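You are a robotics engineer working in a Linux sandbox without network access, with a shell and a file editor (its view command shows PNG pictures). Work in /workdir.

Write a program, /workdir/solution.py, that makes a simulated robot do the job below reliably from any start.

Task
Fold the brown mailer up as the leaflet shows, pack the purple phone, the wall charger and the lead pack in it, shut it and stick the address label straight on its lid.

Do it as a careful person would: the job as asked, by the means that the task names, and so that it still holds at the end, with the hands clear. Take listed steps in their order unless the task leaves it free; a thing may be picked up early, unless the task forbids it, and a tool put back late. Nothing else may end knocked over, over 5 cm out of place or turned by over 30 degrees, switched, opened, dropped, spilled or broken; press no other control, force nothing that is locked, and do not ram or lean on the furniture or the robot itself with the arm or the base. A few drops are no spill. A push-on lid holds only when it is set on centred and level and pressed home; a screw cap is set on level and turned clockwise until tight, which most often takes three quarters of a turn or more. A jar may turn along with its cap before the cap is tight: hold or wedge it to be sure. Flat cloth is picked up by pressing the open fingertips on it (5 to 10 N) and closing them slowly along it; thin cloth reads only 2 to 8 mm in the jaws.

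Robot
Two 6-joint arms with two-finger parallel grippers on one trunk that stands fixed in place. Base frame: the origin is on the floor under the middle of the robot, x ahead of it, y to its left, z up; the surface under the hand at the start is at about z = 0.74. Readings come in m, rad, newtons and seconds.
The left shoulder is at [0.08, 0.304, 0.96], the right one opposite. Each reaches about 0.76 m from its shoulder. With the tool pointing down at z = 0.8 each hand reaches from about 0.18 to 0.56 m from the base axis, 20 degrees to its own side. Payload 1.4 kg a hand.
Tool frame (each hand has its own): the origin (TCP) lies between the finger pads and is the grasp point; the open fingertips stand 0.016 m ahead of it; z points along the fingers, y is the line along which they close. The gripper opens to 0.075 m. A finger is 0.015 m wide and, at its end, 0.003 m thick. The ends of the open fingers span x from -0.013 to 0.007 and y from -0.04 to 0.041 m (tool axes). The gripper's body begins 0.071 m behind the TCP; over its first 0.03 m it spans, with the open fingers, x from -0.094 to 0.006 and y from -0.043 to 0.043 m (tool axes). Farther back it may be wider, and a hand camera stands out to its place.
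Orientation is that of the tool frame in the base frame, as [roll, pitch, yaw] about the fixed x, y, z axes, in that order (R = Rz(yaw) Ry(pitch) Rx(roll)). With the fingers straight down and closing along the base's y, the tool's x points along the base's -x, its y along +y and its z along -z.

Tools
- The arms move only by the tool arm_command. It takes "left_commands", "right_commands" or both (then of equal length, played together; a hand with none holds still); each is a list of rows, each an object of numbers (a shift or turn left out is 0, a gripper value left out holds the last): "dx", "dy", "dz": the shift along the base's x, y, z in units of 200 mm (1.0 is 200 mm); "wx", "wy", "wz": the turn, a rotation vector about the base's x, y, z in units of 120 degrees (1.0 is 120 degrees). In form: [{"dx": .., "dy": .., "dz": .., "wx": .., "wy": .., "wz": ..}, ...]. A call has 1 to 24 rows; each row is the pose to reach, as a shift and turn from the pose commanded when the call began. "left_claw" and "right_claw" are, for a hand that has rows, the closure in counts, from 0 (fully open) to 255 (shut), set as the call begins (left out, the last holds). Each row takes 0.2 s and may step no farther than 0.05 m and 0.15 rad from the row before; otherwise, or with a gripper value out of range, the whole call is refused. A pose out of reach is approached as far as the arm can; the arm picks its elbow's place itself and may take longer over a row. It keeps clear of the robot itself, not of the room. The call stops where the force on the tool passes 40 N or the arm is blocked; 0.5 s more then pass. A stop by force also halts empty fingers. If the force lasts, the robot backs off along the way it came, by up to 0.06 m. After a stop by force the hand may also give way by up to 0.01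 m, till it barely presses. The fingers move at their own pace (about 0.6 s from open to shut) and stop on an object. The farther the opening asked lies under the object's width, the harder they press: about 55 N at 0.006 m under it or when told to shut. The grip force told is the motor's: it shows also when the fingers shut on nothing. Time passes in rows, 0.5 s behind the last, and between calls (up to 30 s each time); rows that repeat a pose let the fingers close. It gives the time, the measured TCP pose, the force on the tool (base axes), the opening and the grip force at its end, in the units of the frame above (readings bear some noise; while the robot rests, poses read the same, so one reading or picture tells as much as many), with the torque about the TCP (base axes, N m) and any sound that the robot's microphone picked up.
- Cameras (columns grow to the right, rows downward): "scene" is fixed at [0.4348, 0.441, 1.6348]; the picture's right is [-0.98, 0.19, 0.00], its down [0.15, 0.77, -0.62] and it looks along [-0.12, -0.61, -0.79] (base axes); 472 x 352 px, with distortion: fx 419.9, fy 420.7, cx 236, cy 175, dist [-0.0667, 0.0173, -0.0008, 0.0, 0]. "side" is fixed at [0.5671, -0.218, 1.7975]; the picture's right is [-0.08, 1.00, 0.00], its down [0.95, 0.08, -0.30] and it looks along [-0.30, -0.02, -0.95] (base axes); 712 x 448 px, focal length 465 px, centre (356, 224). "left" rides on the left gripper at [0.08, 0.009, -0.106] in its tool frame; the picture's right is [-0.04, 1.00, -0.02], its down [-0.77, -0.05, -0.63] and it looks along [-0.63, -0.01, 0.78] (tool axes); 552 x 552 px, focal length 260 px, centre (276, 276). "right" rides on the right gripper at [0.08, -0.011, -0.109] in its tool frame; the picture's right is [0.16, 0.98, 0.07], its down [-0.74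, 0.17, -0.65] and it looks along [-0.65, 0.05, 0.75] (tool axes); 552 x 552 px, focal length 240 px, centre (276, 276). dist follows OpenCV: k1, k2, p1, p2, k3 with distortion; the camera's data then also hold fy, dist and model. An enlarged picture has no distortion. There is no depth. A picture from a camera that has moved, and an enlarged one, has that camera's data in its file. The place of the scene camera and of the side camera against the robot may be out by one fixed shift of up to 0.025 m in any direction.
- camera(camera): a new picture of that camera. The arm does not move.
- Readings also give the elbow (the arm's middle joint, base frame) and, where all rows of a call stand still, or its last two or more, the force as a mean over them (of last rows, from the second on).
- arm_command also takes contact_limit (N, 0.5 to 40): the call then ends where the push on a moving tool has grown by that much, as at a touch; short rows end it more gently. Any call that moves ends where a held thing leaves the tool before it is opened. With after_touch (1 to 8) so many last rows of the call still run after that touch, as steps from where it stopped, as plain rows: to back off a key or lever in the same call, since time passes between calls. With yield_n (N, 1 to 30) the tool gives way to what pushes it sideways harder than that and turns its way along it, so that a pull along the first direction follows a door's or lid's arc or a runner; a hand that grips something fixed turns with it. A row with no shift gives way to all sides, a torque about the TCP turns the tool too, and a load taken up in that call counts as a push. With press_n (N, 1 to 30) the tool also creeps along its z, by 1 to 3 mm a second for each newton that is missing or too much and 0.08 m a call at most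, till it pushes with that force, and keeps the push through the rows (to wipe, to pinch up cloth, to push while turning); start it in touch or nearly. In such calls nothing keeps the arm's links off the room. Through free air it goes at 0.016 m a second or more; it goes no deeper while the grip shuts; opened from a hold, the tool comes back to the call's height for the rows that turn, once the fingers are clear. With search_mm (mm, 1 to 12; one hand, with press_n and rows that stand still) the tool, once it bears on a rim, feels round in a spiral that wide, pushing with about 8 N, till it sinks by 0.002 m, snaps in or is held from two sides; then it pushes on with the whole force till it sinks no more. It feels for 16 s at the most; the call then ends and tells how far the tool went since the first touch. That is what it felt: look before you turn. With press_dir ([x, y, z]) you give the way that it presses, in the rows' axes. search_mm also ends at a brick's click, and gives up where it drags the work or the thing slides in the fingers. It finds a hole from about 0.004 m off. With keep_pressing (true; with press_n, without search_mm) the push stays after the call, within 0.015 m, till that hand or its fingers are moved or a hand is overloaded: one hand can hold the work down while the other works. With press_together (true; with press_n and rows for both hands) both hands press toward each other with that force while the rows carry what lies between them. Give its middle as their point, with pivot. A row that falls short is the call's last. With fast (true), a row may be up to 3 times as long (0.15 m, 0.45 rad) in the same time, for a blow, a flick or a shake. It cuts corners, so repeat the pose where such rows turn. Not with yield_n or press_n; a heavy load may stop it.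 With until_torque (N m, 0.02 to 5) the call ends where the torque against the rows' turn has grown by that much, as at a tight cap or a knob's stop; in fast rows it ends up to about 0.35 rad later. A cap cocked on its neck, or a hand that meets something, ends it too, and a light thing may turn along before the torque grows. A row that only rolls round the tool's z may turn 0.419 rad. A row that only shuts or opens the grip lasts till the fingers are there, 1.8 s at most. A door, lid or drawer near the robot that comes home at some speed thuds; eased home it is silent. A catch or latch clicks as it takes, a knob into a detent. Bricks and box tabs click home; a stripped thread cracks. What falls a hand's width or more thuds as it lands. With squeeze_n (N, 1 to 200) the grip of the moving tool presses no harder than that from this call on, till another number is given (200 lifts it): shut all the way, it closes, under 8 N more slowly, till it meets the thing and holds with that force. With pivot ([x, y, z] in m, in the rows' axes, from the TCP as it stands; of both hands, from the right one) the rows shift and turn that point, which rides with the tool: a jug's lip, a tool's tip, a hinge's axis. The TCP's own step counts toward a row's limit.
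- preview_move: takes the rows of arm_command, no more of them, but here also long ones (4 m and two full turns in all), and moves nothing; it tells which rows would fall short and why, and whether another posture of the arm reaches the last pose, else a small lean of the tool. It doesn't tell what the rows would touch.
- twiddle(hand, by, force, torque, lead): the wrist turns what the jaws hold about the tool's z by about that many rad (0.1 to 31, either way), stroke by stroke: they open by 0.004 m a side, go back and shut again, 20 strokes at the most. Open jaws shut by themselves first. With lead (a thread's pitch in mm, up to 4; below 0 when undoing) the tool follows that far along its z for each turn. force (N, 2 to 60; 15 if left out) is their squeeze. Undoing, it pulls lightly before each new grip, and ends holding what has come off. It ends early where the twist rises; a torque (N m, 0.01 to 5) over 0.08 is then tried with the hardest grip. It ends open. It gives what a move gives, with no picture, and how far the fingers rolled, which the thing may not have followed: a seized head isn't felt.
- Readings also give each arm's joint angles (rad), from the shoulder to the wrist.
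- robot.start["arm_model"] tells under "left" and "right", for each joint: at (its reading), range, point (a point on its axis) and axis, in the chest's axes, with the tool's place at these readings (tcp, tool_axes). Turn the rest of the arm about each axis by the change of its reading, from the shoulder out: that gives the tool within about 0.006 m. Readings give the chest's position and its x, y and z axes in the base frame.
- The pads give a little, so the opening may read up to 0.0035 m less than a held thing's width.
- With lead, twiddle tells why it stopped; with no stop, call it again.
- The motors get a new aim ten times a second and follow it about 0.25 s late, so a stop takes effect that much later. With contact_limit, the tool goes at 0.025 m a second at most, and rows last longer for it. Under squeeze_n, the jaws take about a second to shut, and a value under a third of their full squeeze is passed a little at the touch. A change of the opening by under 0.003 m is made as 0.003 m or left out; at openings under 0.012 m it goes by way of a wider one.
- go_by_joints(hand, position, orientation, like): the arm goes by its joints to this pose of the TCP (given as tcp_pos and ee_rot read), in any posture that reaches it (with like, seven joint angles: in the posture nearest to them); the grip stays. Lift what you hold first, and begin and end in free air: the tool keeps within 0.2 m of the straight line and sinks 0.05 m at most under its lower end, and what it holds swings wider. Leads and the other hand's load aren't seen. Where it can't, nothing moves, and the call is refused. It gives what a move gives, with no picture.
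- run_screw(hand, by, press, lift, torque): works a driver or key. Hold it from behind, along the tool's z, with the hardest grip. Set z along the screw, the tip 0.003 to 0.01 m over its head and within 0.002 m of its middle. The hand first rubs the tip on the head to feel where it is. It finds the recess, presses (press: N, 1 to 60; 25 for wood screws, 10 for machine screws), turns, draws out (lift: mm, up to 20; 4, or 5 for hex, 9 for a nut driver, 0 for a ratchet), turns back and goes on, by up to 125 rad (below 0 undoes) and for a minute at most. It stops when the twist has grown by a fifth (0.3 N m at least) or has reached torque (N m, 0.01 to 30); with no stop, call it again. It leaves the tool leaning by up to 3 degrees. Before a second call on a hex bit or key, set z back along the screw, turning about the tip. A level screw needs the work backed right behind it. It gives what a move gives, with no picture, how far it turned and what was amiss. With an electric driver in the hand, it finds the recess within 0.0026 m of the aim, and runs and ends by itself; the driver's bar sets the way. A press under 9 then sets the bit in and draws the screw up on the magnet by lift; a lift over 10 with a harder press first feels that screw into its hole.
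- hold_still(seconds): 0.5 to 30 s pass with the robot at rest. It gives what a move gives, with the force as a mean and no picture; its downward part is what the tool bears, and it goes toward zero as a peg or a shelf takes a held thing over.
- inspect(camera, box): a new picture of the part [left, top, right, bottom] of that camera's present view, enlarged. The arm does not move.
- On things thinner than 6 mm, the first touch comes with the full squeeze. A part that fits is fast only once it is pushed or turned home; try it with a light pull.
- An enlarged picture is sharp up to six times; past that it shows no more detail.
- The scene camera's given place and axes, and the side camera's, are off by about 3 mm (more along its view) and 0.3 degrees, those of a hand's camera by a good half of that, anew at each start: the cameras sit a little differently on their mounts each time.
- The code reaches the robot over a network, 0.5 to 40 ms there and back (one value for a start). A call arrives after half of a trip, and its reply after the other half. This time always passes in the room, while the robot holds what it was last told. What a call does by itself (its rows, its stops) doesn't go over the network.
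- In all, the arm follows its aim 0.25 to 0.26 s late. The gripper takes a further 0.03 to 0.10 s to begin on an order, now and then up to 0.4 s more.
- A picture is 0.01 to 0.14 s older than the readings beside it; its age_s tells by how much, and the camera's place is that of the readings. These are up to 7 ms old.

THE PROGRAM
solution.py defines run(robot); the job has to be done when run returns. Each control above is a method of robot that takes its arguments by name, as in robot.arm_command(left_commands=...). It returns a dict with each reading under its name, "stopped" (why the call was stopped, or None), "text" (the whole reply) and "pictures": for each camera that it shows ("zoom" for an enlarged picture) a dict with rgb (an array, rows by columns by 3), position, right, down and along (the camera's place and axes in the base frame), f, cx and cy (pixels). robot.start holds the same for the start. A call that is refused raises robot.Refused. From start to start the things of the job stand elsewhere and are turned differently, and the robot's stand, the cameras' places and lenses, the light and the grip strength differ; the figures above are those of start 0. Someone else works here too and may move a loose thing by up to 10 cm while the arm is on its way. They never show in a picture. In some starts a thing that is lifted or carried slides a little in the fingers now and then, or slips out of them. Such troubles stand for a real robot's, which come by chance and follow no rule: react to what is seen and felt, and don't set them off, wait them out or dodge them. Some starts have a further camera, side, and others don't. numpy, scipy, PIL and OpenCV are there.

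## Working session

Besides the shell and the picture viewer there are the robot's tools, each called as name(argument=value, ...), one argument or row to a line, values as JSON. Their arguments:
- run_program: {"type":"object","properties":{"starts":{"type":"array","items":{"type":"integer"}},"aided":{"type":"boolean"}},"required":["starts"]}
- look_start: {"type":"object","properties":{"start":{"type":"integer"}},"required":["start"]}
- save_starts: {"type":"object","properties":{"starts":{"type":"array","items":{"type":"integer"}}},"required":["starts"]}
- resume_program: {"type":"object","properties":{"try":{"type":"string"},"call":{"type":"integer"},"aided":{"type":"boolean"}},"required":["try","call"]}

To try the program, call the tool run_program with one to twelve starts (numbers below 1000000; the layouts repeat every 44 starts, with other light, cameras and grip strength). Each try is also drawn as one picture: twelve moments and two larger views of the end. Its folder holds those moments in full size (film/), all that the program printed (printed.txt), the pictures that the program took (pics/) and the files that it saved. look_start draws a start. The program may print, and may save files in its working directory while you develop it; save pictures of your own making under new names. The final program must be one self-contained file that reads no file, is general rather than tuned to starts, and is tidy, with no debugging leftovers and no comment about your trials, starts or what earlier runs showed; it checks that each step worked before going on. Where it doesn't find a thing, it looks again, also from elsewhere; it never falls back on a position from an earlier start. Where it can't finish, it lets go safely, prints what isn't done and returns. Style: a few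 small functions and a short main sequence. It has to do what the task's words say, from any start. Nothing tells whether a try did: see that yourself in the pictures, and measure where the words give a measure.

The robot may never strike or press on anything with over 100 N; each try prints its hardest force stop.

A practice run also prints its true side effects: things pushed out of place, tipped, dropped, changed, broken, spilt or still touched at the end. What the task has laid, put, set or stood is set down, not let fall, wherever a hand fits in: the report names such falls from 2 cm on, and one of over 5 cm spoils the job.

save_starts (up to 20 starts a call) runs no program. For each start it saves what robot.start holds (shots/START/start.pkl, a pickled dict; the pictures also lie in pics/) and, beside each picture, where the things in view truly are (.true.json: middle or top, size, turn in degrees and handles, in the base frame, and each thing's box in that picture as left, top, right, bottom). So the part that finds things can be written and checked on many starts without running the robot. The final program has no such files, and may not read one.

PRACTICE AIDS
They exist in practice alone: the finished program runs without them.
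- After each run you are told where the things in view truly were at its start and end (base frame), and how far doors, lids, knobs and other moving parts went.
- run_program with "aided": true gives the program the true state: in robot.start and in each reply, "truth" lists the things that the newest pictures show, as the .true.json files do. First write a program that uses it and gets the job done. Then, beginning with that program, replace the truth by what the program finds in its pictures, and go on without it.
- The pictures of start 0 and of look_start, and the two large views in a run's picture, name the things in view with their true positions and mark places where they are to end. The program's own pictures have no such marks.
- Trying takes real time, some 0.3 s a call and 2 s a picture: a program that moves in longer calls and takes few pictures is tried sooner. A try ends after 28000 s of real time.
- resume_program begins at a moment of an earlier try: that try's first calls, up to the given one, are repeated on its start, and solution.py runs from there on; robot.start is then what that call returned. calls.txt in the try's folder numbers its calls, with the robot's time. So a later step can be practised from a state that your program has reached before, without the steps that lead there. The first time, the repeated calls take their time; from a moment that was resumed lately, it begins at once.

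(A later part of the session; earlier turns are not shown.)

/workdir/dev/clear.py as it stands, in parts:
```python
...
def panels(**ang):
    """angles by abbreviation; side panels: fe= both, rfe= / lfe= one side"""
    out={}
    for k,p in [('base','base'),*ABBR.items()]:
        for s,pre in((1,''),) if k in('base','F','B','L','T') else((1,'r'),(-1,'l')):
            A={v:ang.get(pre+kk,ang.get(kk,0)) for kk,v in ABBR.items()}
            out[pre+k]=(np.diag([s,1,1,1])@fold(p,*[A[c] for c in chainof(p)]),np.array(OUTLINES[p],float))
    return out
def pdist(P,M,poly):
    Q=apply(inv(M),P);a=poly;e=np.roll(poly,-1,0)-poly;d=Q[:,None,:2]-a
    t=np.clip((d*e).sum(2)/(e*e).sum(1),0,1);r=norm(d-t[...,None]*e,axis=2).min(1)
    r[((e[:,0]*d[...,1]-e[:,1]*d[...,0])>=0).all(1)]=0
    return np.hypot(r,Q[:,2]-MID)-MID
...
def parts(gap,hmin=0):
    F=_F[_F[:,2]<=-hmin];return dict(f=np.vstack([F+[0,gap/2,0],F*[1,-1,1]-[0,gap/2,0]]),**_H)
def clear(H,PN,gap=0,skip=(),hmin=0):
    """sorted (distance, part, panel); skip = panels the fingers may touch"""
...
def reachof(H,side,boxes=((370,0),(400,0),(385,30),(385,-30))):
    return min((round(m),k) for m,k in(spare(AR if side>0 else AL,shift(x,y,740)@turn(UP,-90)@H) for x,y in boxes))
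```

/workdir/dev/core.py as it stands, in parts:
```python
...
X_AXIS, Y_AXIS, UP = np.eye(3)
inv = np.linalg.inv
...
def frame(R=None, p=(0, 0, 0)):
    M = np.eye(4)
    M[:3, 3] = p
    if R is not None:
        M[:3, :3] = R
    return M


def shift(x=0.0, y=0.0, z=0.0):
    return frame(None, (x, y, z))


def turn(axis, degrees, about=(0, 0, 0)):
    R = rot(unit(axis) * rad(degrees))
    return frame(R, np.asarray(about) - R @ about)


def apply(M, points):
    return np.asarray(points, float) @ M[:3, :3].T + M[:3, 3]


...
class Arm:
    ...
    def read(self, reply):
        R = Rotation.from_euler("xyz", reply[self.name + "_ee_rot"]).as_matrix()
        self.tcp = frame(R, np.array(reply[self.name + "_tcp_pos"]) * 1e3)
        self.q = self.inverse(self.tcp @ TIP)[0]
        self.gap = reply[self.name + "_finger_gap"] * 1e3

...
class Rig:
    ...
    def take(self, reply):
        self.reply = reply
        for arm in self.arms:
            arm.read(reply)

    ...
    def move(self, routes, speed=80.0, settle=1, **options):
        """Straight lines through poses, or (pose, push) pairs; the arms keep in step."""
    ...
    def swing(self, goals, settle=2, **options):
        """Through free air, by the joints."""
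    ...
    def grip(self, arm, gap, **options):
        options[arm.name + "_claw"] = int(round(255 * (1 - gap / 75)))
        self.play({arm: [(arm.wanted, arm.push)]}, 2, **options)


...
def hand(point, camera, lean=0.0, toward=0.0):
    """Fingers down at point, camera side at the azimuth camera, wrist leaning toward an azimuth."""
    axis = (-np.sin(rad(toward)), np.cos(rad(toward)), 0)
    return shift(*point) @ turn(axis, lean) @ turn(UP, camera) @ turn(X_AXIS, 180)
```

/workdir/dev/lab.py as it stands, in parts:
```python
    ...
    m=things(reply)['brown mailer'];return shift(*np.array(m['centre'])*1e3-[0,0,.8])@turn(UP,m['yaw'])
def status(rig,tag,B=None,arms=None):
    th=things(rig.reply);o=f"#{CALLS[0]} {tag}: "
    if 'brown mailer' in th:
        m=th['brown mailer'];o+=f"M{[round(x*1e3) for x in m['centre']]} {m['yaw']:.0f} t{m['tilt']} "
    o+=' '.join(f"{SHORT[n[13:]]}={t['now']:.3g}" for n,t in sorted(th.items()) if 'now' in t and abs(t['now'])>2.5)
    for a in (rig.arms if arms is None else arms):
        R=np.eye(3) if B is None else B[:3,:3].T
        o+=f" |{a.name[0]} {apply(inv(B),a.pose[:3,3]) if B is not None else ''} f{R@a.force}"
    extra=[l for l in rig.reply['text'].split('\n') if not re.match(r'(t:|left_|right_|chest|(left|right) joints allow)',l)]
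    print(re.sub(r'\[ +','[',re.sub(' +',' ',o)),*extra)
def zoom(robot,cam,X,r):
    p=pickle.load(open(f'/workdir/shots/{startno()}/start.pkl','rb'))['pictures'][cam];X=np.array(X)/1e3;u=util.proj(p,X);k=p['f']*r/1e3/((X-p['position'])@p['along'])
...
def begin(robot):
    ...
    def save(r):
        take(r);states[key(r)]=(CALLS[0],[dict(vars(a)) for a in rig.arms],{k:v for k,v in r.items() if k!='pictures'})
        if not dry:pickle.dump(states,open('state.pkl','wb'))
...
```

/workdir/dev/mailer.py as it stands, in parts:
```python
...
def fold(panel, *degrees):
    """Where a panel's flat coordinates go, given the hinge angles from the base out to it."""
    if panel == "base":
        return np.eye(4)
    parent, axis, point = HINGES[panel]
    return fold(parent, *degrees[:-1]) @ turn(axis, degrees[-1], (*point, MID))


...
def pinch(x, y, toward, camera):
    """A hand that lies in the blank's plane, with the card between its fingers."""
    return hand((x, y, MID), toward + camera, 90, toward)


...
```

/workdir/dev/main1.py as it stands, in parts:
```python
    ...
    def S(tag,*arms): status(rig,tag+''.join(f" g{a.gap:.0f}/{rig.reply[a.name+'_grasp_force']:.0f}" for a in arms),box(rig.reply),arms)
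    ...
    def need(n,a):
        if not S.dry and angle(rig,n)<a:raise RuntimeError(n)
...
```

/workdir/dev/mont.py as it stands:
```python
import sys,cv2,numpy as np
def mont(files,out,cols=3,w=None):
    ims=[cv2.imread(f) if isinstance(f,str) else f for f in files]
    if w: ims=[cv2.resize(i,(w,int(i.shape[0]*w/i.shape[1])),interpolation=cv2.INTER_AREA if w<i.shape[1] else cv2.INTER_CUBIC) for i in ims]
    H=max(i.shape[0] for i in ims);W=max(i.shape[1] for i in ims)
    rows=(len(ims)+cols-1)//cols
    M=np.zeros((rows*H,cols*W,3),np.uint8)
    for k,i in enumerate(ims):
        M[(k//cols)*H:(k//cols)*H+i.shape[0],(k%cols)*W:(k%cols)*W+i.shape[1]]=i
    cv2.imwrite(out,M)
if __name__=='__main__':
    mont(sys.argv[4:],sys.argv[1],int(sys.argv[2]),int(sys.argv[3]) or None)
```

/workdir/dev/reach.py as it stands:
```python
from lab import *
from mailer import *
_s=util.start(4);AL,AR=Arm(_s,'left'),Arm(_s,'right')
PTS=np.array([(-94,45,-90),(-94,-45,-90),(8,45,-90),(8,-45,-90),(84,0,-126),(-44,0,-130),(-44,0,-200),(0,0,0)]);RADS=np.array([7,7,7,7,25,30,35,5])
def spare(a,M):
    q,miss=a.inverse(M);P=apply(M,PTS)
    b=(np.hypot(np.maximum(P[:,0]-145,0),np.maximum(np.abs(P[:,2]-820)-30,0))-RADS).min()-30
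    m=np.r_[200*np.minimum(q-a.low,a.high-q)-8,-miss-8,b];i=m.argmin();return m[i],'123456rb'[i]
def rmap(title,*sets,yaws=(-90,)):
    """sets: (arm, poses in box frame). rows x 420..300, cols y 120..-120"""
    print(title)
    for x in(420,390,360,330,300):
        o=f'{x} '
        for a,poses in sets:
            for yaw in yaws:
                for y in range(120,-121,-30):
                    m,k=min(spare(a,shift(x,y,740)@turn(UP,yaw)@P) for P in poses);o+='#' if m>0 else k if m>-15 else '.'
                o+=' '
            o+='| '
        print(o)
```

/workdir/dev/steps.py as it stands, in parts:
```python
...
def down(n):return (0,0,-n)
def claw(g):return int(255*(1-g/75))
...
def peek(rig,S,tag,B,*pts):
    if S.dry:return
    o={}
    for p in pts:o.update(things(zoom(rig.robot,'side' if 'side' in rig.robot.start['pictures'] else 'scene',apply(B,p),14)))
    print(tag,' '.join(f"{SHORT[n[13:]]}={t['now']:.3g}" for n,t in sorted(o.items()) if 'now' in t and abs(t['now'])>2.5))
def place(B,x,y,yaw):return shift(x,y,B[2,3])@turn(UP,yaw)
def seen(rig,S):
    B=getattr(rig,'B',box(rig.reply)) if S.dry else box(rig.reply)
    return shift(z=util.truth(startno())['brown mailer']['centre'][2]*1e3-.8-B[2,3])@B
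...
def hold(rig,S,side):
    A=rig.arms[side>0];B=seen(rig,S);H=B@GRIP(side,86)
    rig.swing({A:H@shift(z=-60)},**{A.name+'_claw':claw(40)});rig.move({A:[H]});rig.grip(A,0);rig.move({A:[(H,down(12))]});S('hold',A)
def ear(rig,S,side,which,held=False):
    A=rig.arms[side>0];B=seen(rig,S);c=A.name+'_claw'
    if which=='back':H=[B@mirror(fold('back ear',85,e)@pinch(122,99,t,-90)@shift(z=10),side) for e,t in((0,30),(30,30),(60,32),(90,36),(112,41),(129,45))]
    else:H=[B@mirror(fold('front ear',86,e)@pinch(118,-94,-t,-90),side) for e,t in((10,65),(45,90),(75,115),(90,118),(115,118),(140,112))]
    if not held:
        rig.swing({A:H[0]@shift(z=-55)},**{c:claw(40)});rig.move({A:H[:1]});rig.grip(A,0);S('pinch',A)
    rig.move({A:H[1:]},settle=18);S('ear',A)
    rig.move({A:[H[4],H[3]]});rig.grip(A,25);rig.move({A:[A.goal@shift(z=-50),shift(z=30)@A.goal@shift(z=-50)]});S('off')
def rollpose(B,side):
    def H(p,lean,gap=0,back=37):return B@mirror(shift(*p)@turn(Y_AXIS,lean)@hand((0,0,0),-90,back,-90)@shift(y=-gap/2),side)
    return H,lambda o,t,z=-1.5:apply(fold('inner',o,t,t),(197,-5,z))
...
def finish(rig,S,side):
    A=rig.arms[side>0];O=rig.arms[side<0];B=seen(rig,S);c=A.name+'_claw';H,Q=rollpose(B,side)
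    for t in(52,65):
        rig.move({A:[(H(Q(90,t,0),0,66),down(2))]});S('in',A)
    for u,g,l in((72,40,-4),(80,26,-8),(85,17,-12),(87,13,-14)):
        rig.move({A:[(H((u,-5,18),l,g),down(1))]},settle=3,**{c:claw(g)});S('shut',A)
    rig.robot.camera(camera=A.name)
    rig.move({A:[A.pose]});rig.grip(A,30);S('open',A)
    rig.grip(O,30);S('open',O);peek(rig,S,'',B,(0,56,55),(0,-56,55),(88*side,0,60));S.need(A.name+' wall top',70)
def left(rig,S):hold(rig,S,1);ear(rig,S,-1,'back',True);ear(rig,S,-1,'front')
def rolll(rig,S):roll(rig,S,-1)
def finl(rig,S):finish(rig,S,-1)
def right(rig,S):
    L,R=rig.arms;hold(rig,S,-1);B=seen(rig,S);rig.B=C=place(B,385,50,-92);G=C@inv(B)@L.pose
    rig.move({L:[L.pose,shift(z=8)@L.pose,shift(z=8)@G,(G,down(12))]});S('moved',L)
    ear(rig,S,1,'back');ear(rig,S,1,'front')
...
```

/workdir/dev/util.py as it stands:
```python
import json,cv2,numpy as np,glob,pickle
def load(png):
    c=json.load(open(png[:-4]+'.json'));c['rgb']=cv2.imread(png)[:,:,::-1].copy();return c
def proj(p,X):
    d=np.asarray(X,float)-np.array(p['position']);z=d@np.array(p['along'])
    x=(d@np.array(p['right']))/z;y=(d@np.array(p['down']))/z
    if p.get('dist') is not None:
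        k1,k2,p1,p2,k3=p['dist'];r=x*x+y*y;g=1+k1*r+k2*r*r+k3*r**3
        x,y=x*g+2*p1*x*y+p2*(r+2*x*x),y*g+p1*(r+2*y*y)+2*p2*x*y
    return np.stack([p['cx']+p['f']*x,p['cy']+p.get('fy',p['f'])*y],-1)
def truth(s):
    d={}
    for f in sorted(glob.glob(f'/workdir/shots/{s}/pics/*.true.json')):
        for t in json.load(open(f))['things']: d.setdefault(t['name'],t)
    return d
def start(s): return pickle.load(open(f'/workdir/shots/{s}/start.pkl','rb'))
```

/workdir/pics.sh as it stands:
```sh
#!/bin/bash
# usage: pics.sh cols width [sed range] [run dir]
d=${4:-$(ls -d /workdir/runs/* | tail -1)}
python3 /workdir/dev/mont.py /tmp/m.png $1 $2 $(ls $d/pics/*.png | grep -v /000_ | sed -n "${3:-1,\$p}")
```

resume_program(
  try="046_start4",
  call=61,
  aided=true,
)

```text
start 4: the program ran to its end; ended at 167 s after 31 calls; force stops 0; side effects: mailer left side is still touched; mailer left inner is still touched; picture: runs/051_start4/film.png
truly, at the start (base frame, m): brown mailer middle [0.408, -0.012, 0.743], turned -110.0 degrees; purple phone middle [0.622, 0.203, 0.75], turned -127.0 degrees; brown mailer inside top [0.412, -0.013, 0.744], turned -110.0 degrees; wall charger middle [0.33, 0.228, 0.75], turned -94.0 degrees; lead pack middle [0.555, 0.292, 0.75], turned -172.0 degrees; address label middle [0.488, -0.35, 0.817], turned -110.0 degrees; blue phone plug middle [0.396, -0.473, 0.746], turned -95.0 degrees; blue usb plug middle [0.391, -0.528, 0.747], turned -95.0 degrees; blue lead middle [0.286, -0.491, 0.744]; black banana plug middle [0.388, -0.586, 0.748], turned -95.0 degrees; black lead middle [0.275, -0.604, 0.744]; black banana plug middle [0.383, -0.642, 0.748], turned -95.0 degrees; label feeder middle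 [0.526, -0.364, 0.78], turned -110.0 degrees; red banana plug middle [0.378, -0.701, 0.748], turned -95.0 degrees; brown mailer right inner wall middle [0.344, -0.189, 0.743], turned to 0.0 degrees (shut 90.0, open 0.0); brown mailer right wall top middle [0.355, -0.158, 0.743], turned to 0.0 degrees (shut 90.0, open 0.0)
truly, at the end (base frame, m): brown mailer middle [0.387, 0.053, 0.743], turned -90.0 degrees; purple phone middle [0.622, 0.203, 0.75], turned -127.0 degrees; brown mailer inside top [0.391, 0.053, 0.744], turned -90.0 degrees; wall charger middle [0.331, 0.231, 0.75], turned -91.0 degrees; lead pack middle [0.555, 0.292, 0.75], turned -172.0 degrees; address label middle [0.488, -0.35, 0.817], turned -110.0 degrees; brown mailer left front ear middle [0.353, 0.141, 0.774], turned to 89.7 degrees (shut 90.0, open 0.0); brown mailer left inner wall middle [0.386, 0.131, 0.778], turned to 97.6 degrees (shut 90.0, open 0.0); brown mailer left outer wall middle [0.386, 0.144, 0.774], turned to 90.2 degrees (shut 90.0, open 0.0); brown mailer right back ear middle [0.443, -0.06, 0.772], turned to -1.7 degrees (shut 90.0, open 0.0); brown mailer left wall top middle [0.386, 0.141, 0.806], turned to 65.5 degrees (shut 90.0, open 0.0); brown mailer left back ear middle [0.417, 0.142, 0.772], turned to 89.7 degrees (shut 90.0, open 0.0); brown mailer right wall top middle [0.387, -0.102, 0.744], turned to 1.1 degrees (shut 90.0, open 0.0); brown mailer right outer wall middle [0.387, -0.069, 0.743], turned to 0.4 degrees (shut 90.0, open 0.0); brown mailer right lid wing middle [0.43, -0.053, 0.86], turned to -1.3 degrees (shut 90.0, open 0.0); brown mailer right inner wall middle [0.387, -0.135, 0.745], turned to 1.1 degrees (shut 90.0, open 0.0)
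truly, parts that move: brown mailer right inner wall turns from 90 (shut) to 0 (open) degrees: 0 at the start, 0 to 1.2 on the way, 1.1 at the end; brown mailer right wall top turns from 90 (shut) to 0 (open) degrees: 0 at the start, 0 to 1.2 on the way, 1.1 at the end; brown mailer right front ear turns from 90 (shut) to 0 (open) degrees: -4.6 at the start, -4.6 to -4.6 on the way, -4.6 at the end; brown mailer front wall turns from 90 (shut) to 0 (open) degrees: 84 at the start, 79.7 to 91.9 on the way, 89.5 at the end; brown mailer right outer wall turns from 90 (shut) to 0 (open) degrees: 0.7 at the start, 0.3 to 3.2 on the way, 0.4 at the end; brown mailer left front ear turns from 90 (shut) to 0 (open) degrees: 79.8 at the start, 79.7 to 90 on the way, 89.7 at the end; brown mailer right back ear turns from 90 (shut) to 0 (open) degrees: -6.7 at the start, -6.7 to 0.7 on the way, -1.7 at the end; brown mailer left lid wing turns from 90 (shut) to 0 (open) degrees: -14.5 at the start, -14.5 to -14.5 on the way, -14.5 at the end
```

```bash
cd /workdir && ./last | tail -n +6
```

```text
#67 up g66/0: [387, -32, 743] -89 F=84.5 lbe=89.5 lfe=89.5 li=6.9 lw=-14.5 lo=89.9 lt=7.4 rfe=-4.6 |l [-114. -1.7 95. ] f[0.3 0.5 -0.5]
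#68 over g66/0: [389, -30, 743] -89 F=91.9 lbe=97.2 lfe=90 li=24 lw=-14.5 lo=90.3 lt=53.4 rfe=-4.6 |l [-79.3 -5. 72.2] f[-0.1 -0.5 -1.9]
#69 moved g66/0 g2/58: [390, 44, 743] -88 F=91.4 lbe=97.2 lfe=90 li=27.5 lw=-14.5 lo=90.4 lt=52.7 rfe=-4.6 |l [-77.6 -5.1 70.5] f[-0.3 -1.8 0.9] |r [61.1 -54.2 43.6] f[-1.2 1. -2. ]
 B=71.2 F=89.6 lbe=97 lfe=89.8 li=27.7 lw=-14.5 lo=90.3 lt=52.6 L=13.7 rfe=-4.6
#75 at g66/0 g1/58: [389, 43, 743] -87 lbe=94.6 lfe=89.7 li=28.9 lo=90.2 lt=52.6 rw=-5.3 |l [-78.6 -3.6 69.7] f[-0.7 -1.8 1.5] |r [116.6 64.3 36.2] f[-0.3 -0.2 0.1]
 lbe=94.6 lfe=89.7 li=28.9 lo=90.2 lt=52.6 rw=-5.3
#77 erect g66/0 g1/58: [384, 44, 743] -91 lbe=89.8 lfe=89.8 li=27.2 lw=-14.5 lo=90.3 lt=55.6 rw=-5.8 |l [-77.3 -5.1 69.2] f[-0.6 -1.7 1.4] |r [117. 58.3 36.9] f[-2.2 2.2 -6.3]
 lbe=89.8 lfe=89.8 li=27.2 lw=-14.5 lo=90.3 lt=55.6 rw=-5.8
#79 in g66/0: [383, 44, 743] -90 lbe=89.4 lfe=89.1 li=28 lw=-14.5 lo=85.6 lt=78.8 rw=-5.4 |l [-80.6 -4.7 57.1] f[-0.4 0.5 -2.7]
#80 in g66/0: [382, 43, 743] -89 lbe=89.4 lfe=89.1 li=62.1 lo=85.8 lt=66.4 rw=-5.2 |l [-85.9 -2.2 41.3] f[-0.6 0.6 -2.4]
#81 shut g40/1: [384, 45, 743] -91 lbe=89.5 lfe=89.4 li=84 lo=88.8 lt=76.1 rw=-5.2 |l [-87. -8.4 18.4] f[-0.9 0.8 -1.6]
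#82 shut g26/1: [384, 45, 743] -91 lbe=89.5 lfe=89.4 li=89.7 lo=89.1 lt=76.4 rw=-5.2 |l [-85.7 -6.9 18.8] f[-1.3 0.2 -0.2]
#83 shut g18/4: [384, 45, 743] -91 lbe=90 lfe=90 li=99.9 lo=90.4 lt=74.8 rw=-5.2 |l [-88.8 -7. 19.1] f[-1. 0.2 -0.1]
STOP stopped in row 3 (left hand): the held thing left the tool; the commanded pose is now the 
#85 shut g13/11: [385, 45, 743] -91 lbe=90 lfe=90 li=110 lo=90.4 lt=70.4 rw=-5.3 |l [-91.4 -7.1 19.6] f[-0.5 -0.8 2.5]
#88 open g30/0: [385, 45, 743] -91 lbe=89.5 lfe=89.5 li=102 lo=89.4 lt=69.6 rw=-5.3 |l [-91.9 -7.2 19.7] f[-0.1 0.7 -1.4]
#89 open g30/0: [387, 53, 743] -90 lbe=89.7 lfe=89.7 li=97.6 lo=90.2 lt=65.5 |r [125.7 53.4 38. ] f[-1.8 2.1 -6.3]
 lbe=89.7 lfe=89.7 li=97.6 lo=90.2 lt=65.5
ERR left wall top
```

```bash
cd /workdir && python3 - <<'E'
s=open('dev/steps.py').read()
i=s.index("    for t in(52,65):");j=s.index("    rig.move({A:[A.pose]});rig.grip(A,30)")
s=s[:i]+'''    rig.move({A:[(H((88-33+12,0,44),0,66),down(2))]});S('in',A) if 0 else 0
    for u,z,g,l,f in((72,46,50,0,2),(78,38,32,-3,3),(83,32,20,-5,4),(86,26,13,-6,6),(87,18,11,-6,9),(88,10,10,-6,12)):
        rig.move({A:[(H((u,0,z),l,0),down(f))]},settle=3,speed=30,**{c:claw(g)});S('shut',A)
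    rig.robot.camera(camera=A.name)
'''.replace("    rig.move({A:[(H((88-33+12,0,44),0,66),down(2))]});S('in',A) if 0 else 0\n","")+s[j:]
open('dev/steps.py','w').write(s)
E
./steps finl 051_start4:79
```

```text
start 4 t 168.6
```

resume_program(
  try="051_start4",
  call=79,
  aided=true,
)

```text
start 4: the program ran to its end; ended at 172 s after 15 calls; force stops 0; side effects: mailer is still touched; picture: runs/052_start4/film.png
truly, at the start (base frame, m): brown mailer middle [0.408, -0.012, 0.743], turned -110.0 degrees; purple phone middle [0.622, 0.203, 0.75], turned -127.0 degrees; brown mailer inside top [0.412, -0.013, 0.744], turned -110.0 degrees; wall charger middle [0.33, 0.228, 0.75], turned -94.0 degrees; lead pack middle [0.555, 0.292, 0.75], turned -172.0 degrees; address label middle [0.488, -0.35, 0.817], turned -110.0 degrees; blue phone plug middle [0.396, -0.473, 0.746], turned -95.0 degrees; blue usb plug middle [0.391, -0.528, 0.747], turned -95.0 degrees; blue lead middle [0.286, -0.491, 0.744]; black banana plug middle [0.388, -0.586, 0.748], turned -95.0 degrees; black lead middle [0.275, -0.604, 0.744]; black banana plug middle [0.383, -0.642, 0.748], turned -95.0 degrees; label feeder middle [0.526, -0.364, 0.78], turned -110.0 degrees; red banana plug middle [0.378, -0.701, 0.748], turned -95.0 degrees; brown mailer right inner wall middle [0.344, -0.189, 0.743], turned to 0.0 degrees (shut 90.0, open 0.0); brown mailer right wall top middle [0.355, -0.158, 0.743], turned to 0.0 degrees (shut 90.0, open 0.0)
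truly, at the end (base frame, m): brown mailer middle [0.383, 0.043, 0.743], turned -89.0 degrees; purple phone middle [0.622, 0.203, 0.75], turned -127.0 degrees; brown mailer inside top [0.387, 0.043, 0.744], turned -89.0 degrees; wall charger middle [0.331, 0.231, 0.75], turned -91.0 degrees; lead pack middle [0.555, 0.292, 0.75], turned -172.0 degrees; address label middle [0.488, -0.35, 0.817], turned -110.0 degrees; brown mailer left front ear middle [0.348, 0.132, 0.775], turned to 89.5 degrees (shut 90.0, open 0.0); brown mailer left outer wall middle [0.382, 0.134, 0.774], turned to 89.6 degrees (shut 90.0, open 0.0); brown mailer left inner wall middle [0.382, 0.129, 0.775], turned to 99.6 degrees (shut 90.0, open 0.0); brown mailer right back ear middle [0.44, -0.069, 0.772], turned to -0.4 degrees (shut 90.0, open 0.0); brown mailer left wall top middle [0.382, 0.132, 0.806], turned to 79.7 degrees (shut 90.0, open 0.0); brown mailer left back ear middle [0.414, 0.132, 0.773], turned to 89.5 degrees (shut 90.0, open 0.0); brown mailer right outer wall middle [0.384, -0.079, 0.743], turned to 0.5 degrees (shut 90.0, open 0.0); brown mailer right lid wing middle [0.429, -0.062, 0.86], turned to -1.4 degrees (shut 90.0, open 0.0); brown mailer right wall top middle [0.384, -0.112, 0.744], turned to 1.2 degrees (shut 90.0, open 0.0); brown mailer right inner wall middle [0.385, -0.145, 0.745], turned to 1.1 degrees (shut 90.0, open 0.0)
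truly, parts that move: brown mailer right inner wall turns from 90 (shut) to 0 (open) degrees: 0 at the start, 0 to 1.2 on the way, 1.1 at the end; brown mailer right wall top turns from 90 (shut) to 0 (open) degrees: 0 at the start, 0 to 1.2 on the way, 1.2 at the end; brown mailer right front ear turns from 90 (shut) to 0 (open) degrees: -4.6 at the start, -4.6 to -4.6 on the way, -4.6 at the end; brown mailer front wall turns from 90 (shut) to 0 (open) degrees: 84 at the start, 79.7 to 91.9 on the way, 87 at the end; brown mailer right outer wall turns from 90 (shut) to 0 (open) degrees: 0.7 at the start, 0.3 to 3.2 on the way, 0.5 at the end; brown mailer left front ear turns from 90 (shut) to 0 (open) degrees: 79.8 at the start, 79.7 to 91.1 on the way, 89.5 at the end; brown mailer right back ear turns from 90 (shut) to 0 (open) degrees: -6.7 at the start, -6.7 to 0.7 on the way, -0.4 at the end; brown mailer left lid wing turns from 90 (shut) to 0 (open) degrees: -14.5 at the start, -14.5 to -14.5 on the way, -14.5 at the end
```

```bash
cd /workdir && ./last
```

```text
## /workdir/runs/052_start4
resumed 051_start4 79 0.09
#80 shut g50/0: [383, 44, 743] -90 F=87 lbe=89.4 lfe=89 li=53.6 lo=85.4 lt=70.7 rw=-5.2 |l [-74.4 -4.4 43.5] f[-0. 0.6 -2.1]
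#81 shut g32/0: [383, 44, 743] -90 F=87 lbe=89.7 lfe=89.7 li=60.3 lo=90.2 lt=82.6 rw=-5.1 |l [-76.7 -5.1 34.8] f[-0.7 0.4 -2.4]
#82 shut g20/0: [383, 44, 743] -90 lbe=89.6 lfe=89.6 li=73.4 lo=90.1 lt=91.4 rw=-5.1 |l [-83.9 -6.2 27.6] f[-0.5 0.3 -2.8]
#83 shut g14/9: [383, 44, 743] -90 lbe=90 lfe=90.4 li=91 lo=90.4 lt=79.9 rw=-5.1 |l [-85.7 -6.1 27.2] f[-0.4 2.6 -8.3]
#84 shut g12/10: [383, 44, 743] -90 lbe=90.8 lfe=91.1 li=102 lo=90.4 lt=73.9 rw=-5.1 |l [-86.8 -4.4 20.4] f[-0. 2.4 -11.6]
STOP stopped in row 2 (left hand): the held thing left the tool; the commanded pose is now the 
STOP stopped in row 4 (left hand): the held thing left the tool; the commanded pose is now the 
#87 shut g10/2: [383, 44, 743] -90 lbe=90 lfe=90.1 li=100 lo=90.4 lt=79.9 rw=-5.2 |l [-89.1 -9.9 2.2] f[-0.7 -1. -6.2]
#90 open g30/0: [383, 43, 743] -90 lbe=89.5 lfe=89.5 li=99.6 lo=89.6 lt=79.6 rw=-5.2 |l [-92. -9.4 4.9] f[0.3 1.3 -2.7]
#91 open g30/0: [383, 43, 743] -89 lbe=89.5 lfe=89.5 li=99.6 lo=89.6 lt=79.7 |r [117.4 55.5 38.2] f[-2. 2.2 -6.4]
 lbe=89.5 lfe=89.5 li=99.6 lo=89.6 lt=79.7
```

```bash
cd /workdir; ./py <<'E'
import pickle,re
for v in pickle.load(open('runs/052_start4/state.pkl','rb')).values():
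    print(v[0],[l[:260] for l in v[2]['text'].split('\n') if not re.match(r'(t:|left_|right_|chest|(left|right) joints allow)',l)])
print(v[2].keys())
E
./pics.sh 1 550 1p
```

```text
80 []
81 []
82 []
83 []
84 []
85 ['stopped in row 2 (left hand): the held thing left the tool; the commanded pose is now the measured one']
86 ['stopped in row 4 (left hand): the held thing left the tool; the commanded pose is now the measured one']
87 []
89 []
90 []
91 []
dict_keys(['stopped', 'text', 't', 'left_tcp_pos', 'left_ee_rot', 'left_contact_force', 'left_mean force', 'left_moment', 'left_finger_gap', 'left_grasp_force', 'left_joint angles', 'left_elbow', 'right_tcp_pos', 'right_ee_rot', 'right_contact_force', 'right_mean force', 'right_moment', 'right_finger_gap', 'right_grasp_force', 'right_joint angles', 'right_elbow', "right joints allow a turn about the tool's z of", 'chest position', 'chest axes', 'truth'])
```

View /tmp/m.png

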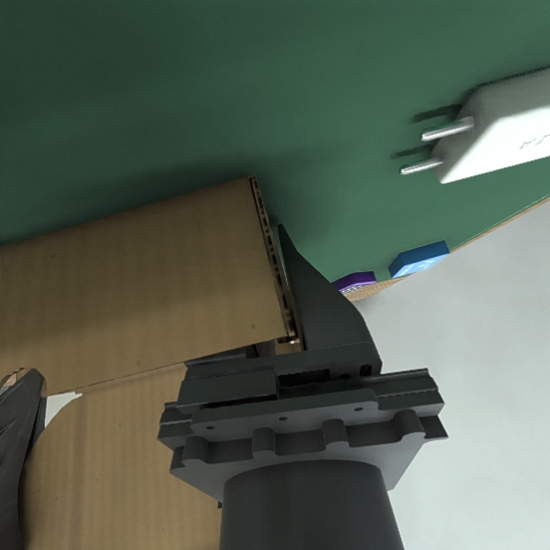

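```bash
cd /workdir && cat > /tmp/a.py <<'E'
from clear import *
from steps import rollpose
from scipy.spatial import cKDTree
H,Q=rollpose(np.eye(4),-1)
HL=cKDTree(apply(H((88,0,25),0),np.vstack(list(parts(6).values()))))
F=parts(0)['f']
def touch(R,which,e,r=40,z=25):
    s=1 if which=='rbe' else -1;PN=panels(F=87,B=84,L=8,lo=90,lt=90,li=90,lfe=90,lbe=90,**({'rbe':e} if s>0 else {'rbe':86,'rfe':e}))
    d=np.array([np.cos(rad(e)),-s*np.sin(rad(e)),0]);n=np.array([np.sin(rad(e)),s*np.cos(rad(e)),0])
    k=50.
    for _ in range(14):
        M=shift(*(np.array([88.4,s*56,z])+r*d+k*n))@R;g=pdist(apply(M,F),*PN[which]).min()
        if g<.7:break
        k-=g*.9
    return M,k,PN
for which in('rfe','rbe'):
    res=[]
    for cam in(-160,-135,-110,-90,-65,-45,-20,0,25):
      for lean,to in((0,0),(15,0),(30,0),(15,-45),(30,-45),(15,-90),(30,-90),(42,-20),(42,-60)):
        R=hand((0,0,0),cam,lean,to);o=[];ks=[]
        for e in(0,45,90,150):
            M,k,PN=touch(R,which,e);c=clear(M,PN,0,(which,'table','ro','base'))[0];o.append(c[0]);ks.append(round(k))
        res.append((min(o),cam,lean,to,o,ks,reachof(M,1,((385,50),)),round(HL.query(apply(M,np.vstack(list(parts(0).values()))[::5]))[0].min())))
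    print(which);[print(r) for r in sorted(res)[::-1][:7]]
    if which=='rbe':
        print('start');[print(r) for r in sorted(res,key=lambda r:-min(r[4][:2]))[:4]]
        print('end');[print(r) for r in sorted(res,key=lambda r:-min(r[4][2:]))[:6]]
E
./py /tmp/a.py
```

```text
rfe
(18, 0, 30, 0, [26, 28, 19, 18], [11, 15, 12, 8], (129, 'b'), 54)
(16, -160, 15, 0, [31, 32, 18, 16], [12, 6, 5, 4], (38, '6'), 59)
(15, 25, 30, 0, [29, 24, 21, 15], [10, 8, 13, 16], (103, 'b'), 61)
(15, 25, 15, 0, [20, 15, 19, 16], [11, 15, 22, 20], (105, 'b'), 35)
(15, -160, 30, 0, [27, 27, 17, 15], [10, 6, 4, 4], (47, '6'), 97)
(13, 0, 15, 0, [13, 18, 18, 22], [12, 24, 21, 11], (116, 'r'), 30)
(13, -160, 0, 0, [32, 32, 13, 16], [14, 11, 7, 6], (23, '6'), 26)
rbe
(5, -160, 42, -60, [5, 21, 7, 6], [33, 11, 4, 2], (40, '6'), 57)
(0, -135, 42, -20, [23, 24, 13, 0], [16, 6, 4, 4], (129, 'b'), 120)
(0, -160, 42, -20, [20, 20, 19, 0], [16, 7, 4, 2], (47, '6'), 106)
(0, -160, 30, -45, [9, 18, 23, 0], [23, 8, 5, 2], (43, '6'), 61)
(-1, 25, 42, -20, [-1, 19, 23, 3], [32, 19, 8, 2], (133, 'b'), 68)
(-1, 25, 42, -60, [-1, 2, 0, 0], [50, 41, 12, 2], (89, 'b'), 34)
(-1, 25, 30, 0, [-1, -1, 0, -1], [23, 20, 12, 2], (126, 'r'), 53)
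start
(0, -135, 42, -20, [23, 24, 13, 0], [16, 6, 4, 4], (129, 'b'), 120)
(0, -160, 42, -20, [20, 20, 19, 0], [16, 7, 4, 2], (47, '6'), 106)
(-1, -110, 42, -20, [11, 18, 3, -1], [15, 7, 4, 7], (107, 'b'), 130)
(0, -160, 30, -45, [9, 18, 23, 0], [23, 8, 5, 2], (43, '6'), 61)
end
(-1, 25, 30, -45, [-1, 11, 20, 15], [45, 31, 13, 2], (126, 'b'), 35)
(-1, 0, 30, -45, [-1, 2, 26, 14], [27, 28, 16, 4], (156, 'b'), 36)
(-1, 0, 30, -90, [-1, 0, 13, 16], [40, 50, 31, 5], (116, 'r'), 7)
(-1, -20, 30, -90, [-1, -1, 16, 7], [34, 45, 30, 7], (111, 'r'), 7)
(-1, 0, 15, -90, [-1, -1, 22, 7], [25, 49, 33, 6], (74, 'r'), 8)
(5, -160, 42, -60, [5, 21, 7, 6], [33, 11, 4, 2], (40, '6'), 57)
```

```bash
cd /workdir && python3 - <<'E'
s=open('dev/lab.py').read()
s=s.replace("""    extra=[l for l in rig.reply['text'].split('\\n') if not re.match(r'(t:|left_|right_|chest|(left|right) joints allow)',l)]
    print(re.sub(r'\\[ +','[',re.sub(' +',' ',o)),*extra)""","""    print(re.sub(r'\\[ +','[',re.sub(' +',' ',o)))""")
s=s.replace("""        take(r);states""","""        for l in r['text'].split('\\n'):
            if not dry and not re.match(r'(t:|left_|right_|chest|stopped in|(left|right) joints allow)',l):print('  !',l[:150])
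        take(r);states""")
s=s.replace("""if 'now' in t and abs(t['now'])>2.5)
    for a in""","""if 'now' in t and abs(t['now']-LAST.get(n,0))>1.5 and not LAST.update({n:t['now']}))
    for a in""").replace("def status(","LAST={}\ndef status(")
open('dev/lab.py','w').write(s)
s=open('dev/steps.py').read()
s=s.replace("if 'now' in t and abs(t['now'])>2.5))","if 'now' in t and abs(t['now']-LAST.get(n,0))>1.5 and not LAST.update({n:t['now']})))")
i=s.index('def right(')
s=s[:i]+'''def home(rig,S,side=-1):
    A=rig.arms[side>0];B=seen(rig,S);c=A.name+'_claw';H,Q=rollpose(B,side)
    rig.move({A:[H((88.4,0,75),0)]});rig.move({A:[H((88.4,0,72),0)]},settle=3,**{c:252})
    for f in(8,18):rig.move({A:[(H((88.4,0,65),0),down(f))]},speed=20,settle=2);S('home',A)
    rig.move({A:[H((88.4,0,75),0)]});S('off');peek(rig,S,'',B,(0,56,55),(0,-56,55))
def right(rig,S):
    L,R=rig.arms;B=seen(rig,S);H,Q=rollpose(B,-1)
    rig.grip(L,30);rig.move({L:[H((88.4,0,28),0)]});rig.grip(L,0);rig.move({L:[(L.goal,down(10))]});S('hold',L)
    E=lambda e,t=33:fold('back ear',86,e)@pinch(122,97,t,-90)@shift(z=8)
    rig.move({R:[B@E(0)]});rig.grip(R,0);rig.move({R:[B@E(e) for e in(30,60,100)]});S('ear',R);rig.grip(R,22)
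    P=lambda e:B@frame(E(100)[:3,:3],apply(fold('back ear',86,e),(123,88,-2)))@shift(y=-11)
    rig.move({R:[P(e) for e in(105,125,145)]},settle=2);S('ear',R)
    rig.move({R:[(P(145),R.force*[1,1,0])]},settle=20);S('ear',R)
    rig.move({R:[P(e) for e in(125,105)]+[B@E(85),B@shift(z=40)@E(85),B@shift(z=70)@E(70)@shift(z=-30)]});S('off');peek(rig,S,'',B,(0,56,55),(0,-56,55))
    ear(rig,S,1,'front')
def rollr(rig,S):
    O,A=rig.arms;B=seen(rig,S);c=A.name+'_claw';G=O.goal;H,Q=rollpose(B,1)
    rig.move({O:[B@turn(Y_AXIS,-7,(-92,0,0))@inv(B)@G],A:[shift(y=-60,z=20)@A.goal]});rig.swing({A:H((250,-5,80),55)},**{c:252})
    rig.move({A:[H((240,-5,25),55),H((195,-5,14),55)]});S('under',A)
    rig.move({O:[(G,down(10))]});S('down',A,O);B=seen(rig,S);H,Q=rollpose(B,1)
    rig.move({A:[H(Q(o,t,-5),l) for o,t,l in((28,9,52),(50,7,35))]});S('up',A)
    rig.move({A:[H(Q(68,6,-2),28,66),H(Q(88,8,-2),25,66)]},speed=120,**{c:claw(66)});S('up',A)
    rig.move({A:[H(Q(90,14,-2),22,66),(H(Q(90,28,-1),15,66),down(1)),(H(Q(90,38,0),8,66),down(2)),(H(Q(90,52,0),0,66),down(2))]});S('over',A)
def finr(rig,S):finish(rig,S,1);home(rig,S,1)
'''
open('dev/steps.py','w').write(s)
E
./py <<'E'
from mailer import *
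print((fold('back ear',86,100)@pinch(122,97,33,-90)).round(2))
E
./steps home,right,rollr,finr 052_start4:91
```

```text
[[-9.000e-02 -9.800e-01  1.500e-01  8.257e+01]
 [-5.900e-01  1.700e-01  7.900e-01  2.585e+01]
 [-8.000e-01 -1.000e-02 -6.000e-01  4.401e+01]
 [ 0.000e+00  0.000e+00  0.000e+00  1.000e+00]]
start 4 t 254.6
  BEAM left (11, 113) 19 cam
  ARMS (11, 119) 26 ('j5', 'j5')
  ARMS (11, 121) 14 ('j5', 'j5')
  ARMS (11, 122) 14 ('j5', 'j5')
  ARMS (11, 123) 30 ('j5', 'j5')
  ARMS (11, 133, 103) 27 ('j5', 'j5')
  ARMS (11, 133, 105) 26 ('j5', 'j5')
  ARMS (11, 133, 106) 26 ('j5', 'j5')
```

```bash
cd /workdir && python3 - <<'E'
s=open('dev/steps.py').read()
s=s.replace("@shift(y=-11)","@shift(y=11)")
s=s.replace("""    rig.grip(L,30);rig.move({L:[H((88.4,0,28),0)]});rig.grip(L,0);rig.move({L:[(L.goal,down(10))]});S('hold',L)
""","""    rig.move({L:[H((110,-40,110),20)]},settle=0);hold(rig,S,-1);B=seen(rig,S)
""")
open('dev/steps.py','w').write(s)
E
./steps home,right,rollr,finr 052_start4:91
```

```text
start 4 t 258.7
  BEAM left (11, 113) 19 cam
```

```bash
cd /workdir && sed -i 's/H((110,-40,110),20)/H((115,0,95),20)/' dev/steps.py && ./steps home,right,rollr,finr 052_start4:91
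```

```text
start 4 t 258.3
  BEAM left (11, 113) 19 cam
```

resume_program(
  try="052_start4",
  call=91,
  aided=true,
)

```text
start 4: the program ran to its end; ended at 178 s after 4 calls; force stops 0; side effects: mailer left roll is still touched; picture: runs/053_start4/film.png
truly, at the start (base frame, m): brown mailer middle [0.408, -0.012, 0.743], turned -110.0 degrees; purple phone middle [0.622, 0.203, 0.75], turned -127.0 degrees; brown mailer inside top [0.412, -0.013, 0.744], turned -110.0 degrees; wall charger middle [0.33, 0.228, 0.75], turned -94.0 degrees; lead pack middle [0.555, 0.292, 0.75], turned -172.0 degrees; address label middle [0.488, -0.35, 0.817], turned -110.0 degrees; blue phone plug middle [0.396, -0.473, 0.746], turned -95.0 degrees; blue usb plug middle [0.391, -0.528, 0.747], turned -95.0 degrees; blue lead middle [0.286, -0.491, 0.744]; black banana plug middle [0.388, -0.586, 0.748], turned -95.0 degrees; black lead middle [0.275, -0.604, 0.744]; black banana plug middle [0.383, -0.642, 0.748], turned -95.0 degrees; label feeder middle [0.526, -0.364, 0.78], turned -110.0 degrees; red banana plug middle [0.378, -0.701, 0.748], turned -95.0 degrees; brown mailer right inner wall middle [0.344, -0.189, 0.743], turned to 0.0 degrees (shut 90.0, open 0.0); brown mailer right wall top middle [0.355, -0.158, 0.743], turned to 0.0 degrees (shut 90.0, open 0.0)
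truly, at the end (base frame, m): brown mailer middle [0.385, 0.044, 0.743], turned -90.0 degrees; purple phone middle [0.622, 0.203, 0.75], turned -127.0 degrees; brown mailer inside top [0.389, 0.044, 0.744], turned -90.0 degrees; wall charger middle [0.331, 0.231, 0.75], turned -91.0 degrees; lead pack middle [0.555, 0.292, 0.75], turned -172.0 degrees; address label middle [0.488, -0.35, 0.817], turned -110.0 degrees; brown mailer right back ear middle [0.44, -0.069, 0.772], turned to -0.4 degrees (shut 90.0, open 0.0); brown mailer left wall top middle [0.385, 0.133, 0.805], turned to 88.5 degrees (shut 90.0, open 0.0); brown mailer left front ear middle [0.352, 0.133, 0.774], turned to 89.5 degrees (shut 90.0, open 0.0); brown mailer left inner wall middle [0.385, 0.13, 0.775], turned to 90.9 degrees (shut 90.0, open 0.0); brown mailer left outer wall middle [0.385, 0.135, 0.774], turned to 89.6 degrees (shut 90.0, open 0.0); brown mailer right outer wall middle [0.384, -0.078, 0.743], turned to 0.4 degrees (shut 90.0, open 0.0); brown mailer right lid wing middle [0.429, -0.062, 0.86], turned to -1.4 degrees (shut 90.0, open 0.0); brown mailer right wall top middle [0.383, -0.111, 0.744], turned to 1.1 degrees (shut 90.0, open 0.0); brown mailer left lid wing middle [0.436, 0.149, 0.861], turned to -14.5 degrees (shut 90.0, open 0.0); brown mailer right inner wall middle [0.383, -0.144, 0.745], turned to 1.1 degrees (shut 90.0, open 0.0)
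truly, parts that move: brown mailer right inner wall turns from 90 (shut) to 0 (open) degrees: 0 at the start, 0 to 1.1 on the way, 1.1 at the end; brown mailer right wall top turns from 90 (shut) to 0 (open) degrees: 0 at the start, 0 to 1.2 on the way, 1.1 at the end; brown mailer left wall top turns from 90 (shut) to 0 (open) degrees: 78.8 at the start, 70.7 to 91.4 on the way, 88.5 at the end; brown mailer right back ear turns from 90 (shut) to 0 (open) degrees: -1 at the start, -1 to -0.4 on the way, -0.4 at the end; brown mailer left inner wall turns from 90 (shut) to 0 (open) degrees: 28 at the start, 28 to 101.7 on the way, 90.9 at the end; brown mailer left outer wall turns from 90 (shut) to 0 (open) degrees: 85.6 at the start, 85.4 to 90.4 on the way, 89.6 at the end; brown mailer left front ear turns from 90 (shut) to 0 (open) degrees: 89.1 at the start, 89 to 91.1 on the way, 89.5 at the end; brown mailer left back ear turns from 90 (shut) to 0 (open) degrees: 89.4 at the start, 89.4 to 90.8 on the way, 89.5 at the end
```

```bash
cd /workdir && ./last
```

```text
## /workdir/runs/053_start4
resumed 052_start4 91 0.15
  ! heard: click, click
#94 home g0/44: [385, 44, 743] -90 lbe=89.5 lfe=89.5 li=90.9 lw=-14.5 lo=89.6 lt=88.5 |l [-87.7 -8.9 64. ] f[0.2 1.5 -8.9]
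  ! left hand out of reach, approached as far as the arm can: row 4 (row 4: the arm would meet the robot's body; short by 0.013 m and 0.035 rad)
ERR ["left hand out of reach, approached as far as the arm can: row 4 (row 4: the arm would meet the robot's body; short by 0.013 m and 0.035 rad)"]
```

```bash
cd /workdir; python3 - <<'E'
s=open('dev/steps.py').read()
i=s.index("    for u,z,g,l,f in(");j=s.index("def left(")
s=s[:i]+'''    for u,v,z,g,l,f,b in((72,0,46,50,0,2,37),(78,6,38,32,-3,3,40),(83,12,32,20,-5,4,43),(86,16,26,13,-5,6,45),(87,16,18,11,-5,9,45),(88,16,10,10,-3,14,45)):
        rig.move({A:[(H((u,v,z),l,0,b),down(f))]},settle=3,speed=30,**{c:claw(g)});S('shut',A)
    rig.robot.camera(camera=A.name)
    rig.move({A:[A.pose]});rig.grip(A,30);S('open',A)
    rig.move({A:[H((88,0,85),0)]});peek(rig,S,'',B,(0,56,55),(0,-56,55),(88*side,0,60));S.need(A.name+' wall top',70)
'''+s[j:]
s=s.replace("finish(rig,S,1);home(rig,S,1)","finish(rig,S,1)")
s=s.replace("rig.move({L:[H((115,0,95),20)]},settle=0)","rig.move({L:[H((88,0,80),0),H((115,0,95),20)]},settle=0)")
open('dev/steps.py','w').write(s)
E
./steps right,rollr,finr 053_start4:94
```

```text
start 4 t 248.1
```

resume_program(
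  try="053_start4",
  call=94,
  aided=true,
)

```text
start 4: the program ran to its end; ended at 251 s after 42 calls; force stops 0; side effects: mailer front is still touched; picture: runs/054_start4/film.png
truly, at the start (base frame, m): brown mailer middle [0.408, -0.012, 0.743], turned -110.0 degrees; purple phone middle [0.622, 0.203, 0.75], turned -127.0 degrees; brown mailer inside top [0.412, -0.013, 0.744], turned -110.0 degrees; wall charger middle [0.33, 0.228, 0.75], turned -94.0 degrees; lead pack middle [0.555, 0.292, 0.75], turned -172.0 degrees; address label middle [0.488, -0.35, 0.817], turned -110.0 degrees; blue phone plug middle [0.396, -0.473, 0.746], turned -95.0 degrees; blue usb plug middle [0.391, -0.528, 0.747], turned -95.0 degrees; blue lead middle [0.286, -0.491, 0.744]; black banana plug middle [0.388, -0.586, 0.748], turned -95.0 degrees; black lead middle [0.275, -0.604, 0.744]; black banana plug middle [0.383, -0.642, 0.748], turned -95.0 degrees; label feeder middle [0.526, -0.364, 0.78], turned -110.0 degrees; red banana plug middle [0.378, -0.701, 0.748], turned -95.0 degrees; brown mailer right inner wall middle [0.344, -0.189, 0.743], turned to 0.0 degrees (shut 90.0, open 0.0); brown mailer right wall top middle [0.355, -0.158, 0.743], turned to 0.0 degrees (shut 90.0, open 0.0)
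truly, at the end (base frame, m): brown mailer middle [0.389, 0.05, 0.743], turned -92.0 degrees; purple phone middle [0.622, 0.203, 0.75], turned -127.0 degrees; brown mailer inside top [0.393, 0.05, 0.744], turned -92.0 degrees; wall charger middle [0.331, 0.231, 0.75], turned -91.0 degrees; lead pack middle [0.555, 0.292, 0.75], turned -172.0 degrees; address label middle [0.488, -0.35, 0.817], turned -110.0 degrees; brown mailer right lid wing middle [0.418, -0.036, 0.859], turned to 83.7 degrees (shut 90.0, open 0.0); brown mailer left front ear middle [0.359, 0.14, 0.774], turned to 89.5 degrees (shut 90.0, open 0.0); brown mailer left wall top middle [0.392, 0.139, 0.805], turned to 88.5 degrees (shut 90.0, open 0.0); brown mailer left inner wall middle [0.392, 0.136, 0.775], turned to 90.8 degrees (shut 90.0, open 0.0); brown mailer left outer wall middle [0.392, 0.141, 0.774], turned to 89.5 degrees (shut 90.0, open 0.0); brown mailer front wall middle [0.331, 0.052, 0.774], turned to 86.3 degrees (shut 90.0, open 0.0); brown mailer right front ear middle [0.345, -0.055, 0.774], turned to 43.4 degrees (shut 90.0, open 0.0); brown mailer left back ear middle [0.425, 0.137, 0.774], turned to 89.5 degrees (shut 90.0, open 0.0); brown mailer right back ear middle [0.422, -0.053, 0.774], turned to 58.0 degrees (shut 90.0, open 0.0); brown mailer lid middle [0.444, 0.048, 0.86], turned to 8.2 degrees (shut 90.0, open 0.0)
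truly, parts that move: brown mailer right inner wall turns from 90 (shut) to 0 (open) degrees: 0 at the start, -0.5 to 14.2 on the way, -0.5 at the end; brown mailer right wall top turns from 90 (shut) to 0 (open) degrees: 0 at the start, 0 to 18.3 on the way, 18.3 at the end; brown mailer left front ear turns from 90 (shut) to 0 (open) degrees: 89.5 at the start, 89.5 to 89.5 on the way, 89.5 at the end; brown mailer left outer wall turns from 90 (shut) to 0 (open) degrees: 89.6 at the start, 89.4 to 89.6 on the way, 89.5 at the end; brown mailer left inner wall turns from 90 (shut) to 0 (open) degrees: 99.6 at the start, 90.8 to 99.6 on the way, 90.8 at the end; brown mailer right back ear turns from 90 (shut) to 0 (open) degrees: -0.4 at the start, -0.4 to 134.1 on the way, 58 at the end; brown mailer left wall top turns from 90 (shut) to 0 (open) degrees: 79.7 at the start, 79.7 to 88.5 on the way, 88.5 at the end; brown mailer right outer wall turns from 90 (shut) to 0 (open) degrees: 0.5 at the start, 0 to 8.9 on the way, 0 at the end
```

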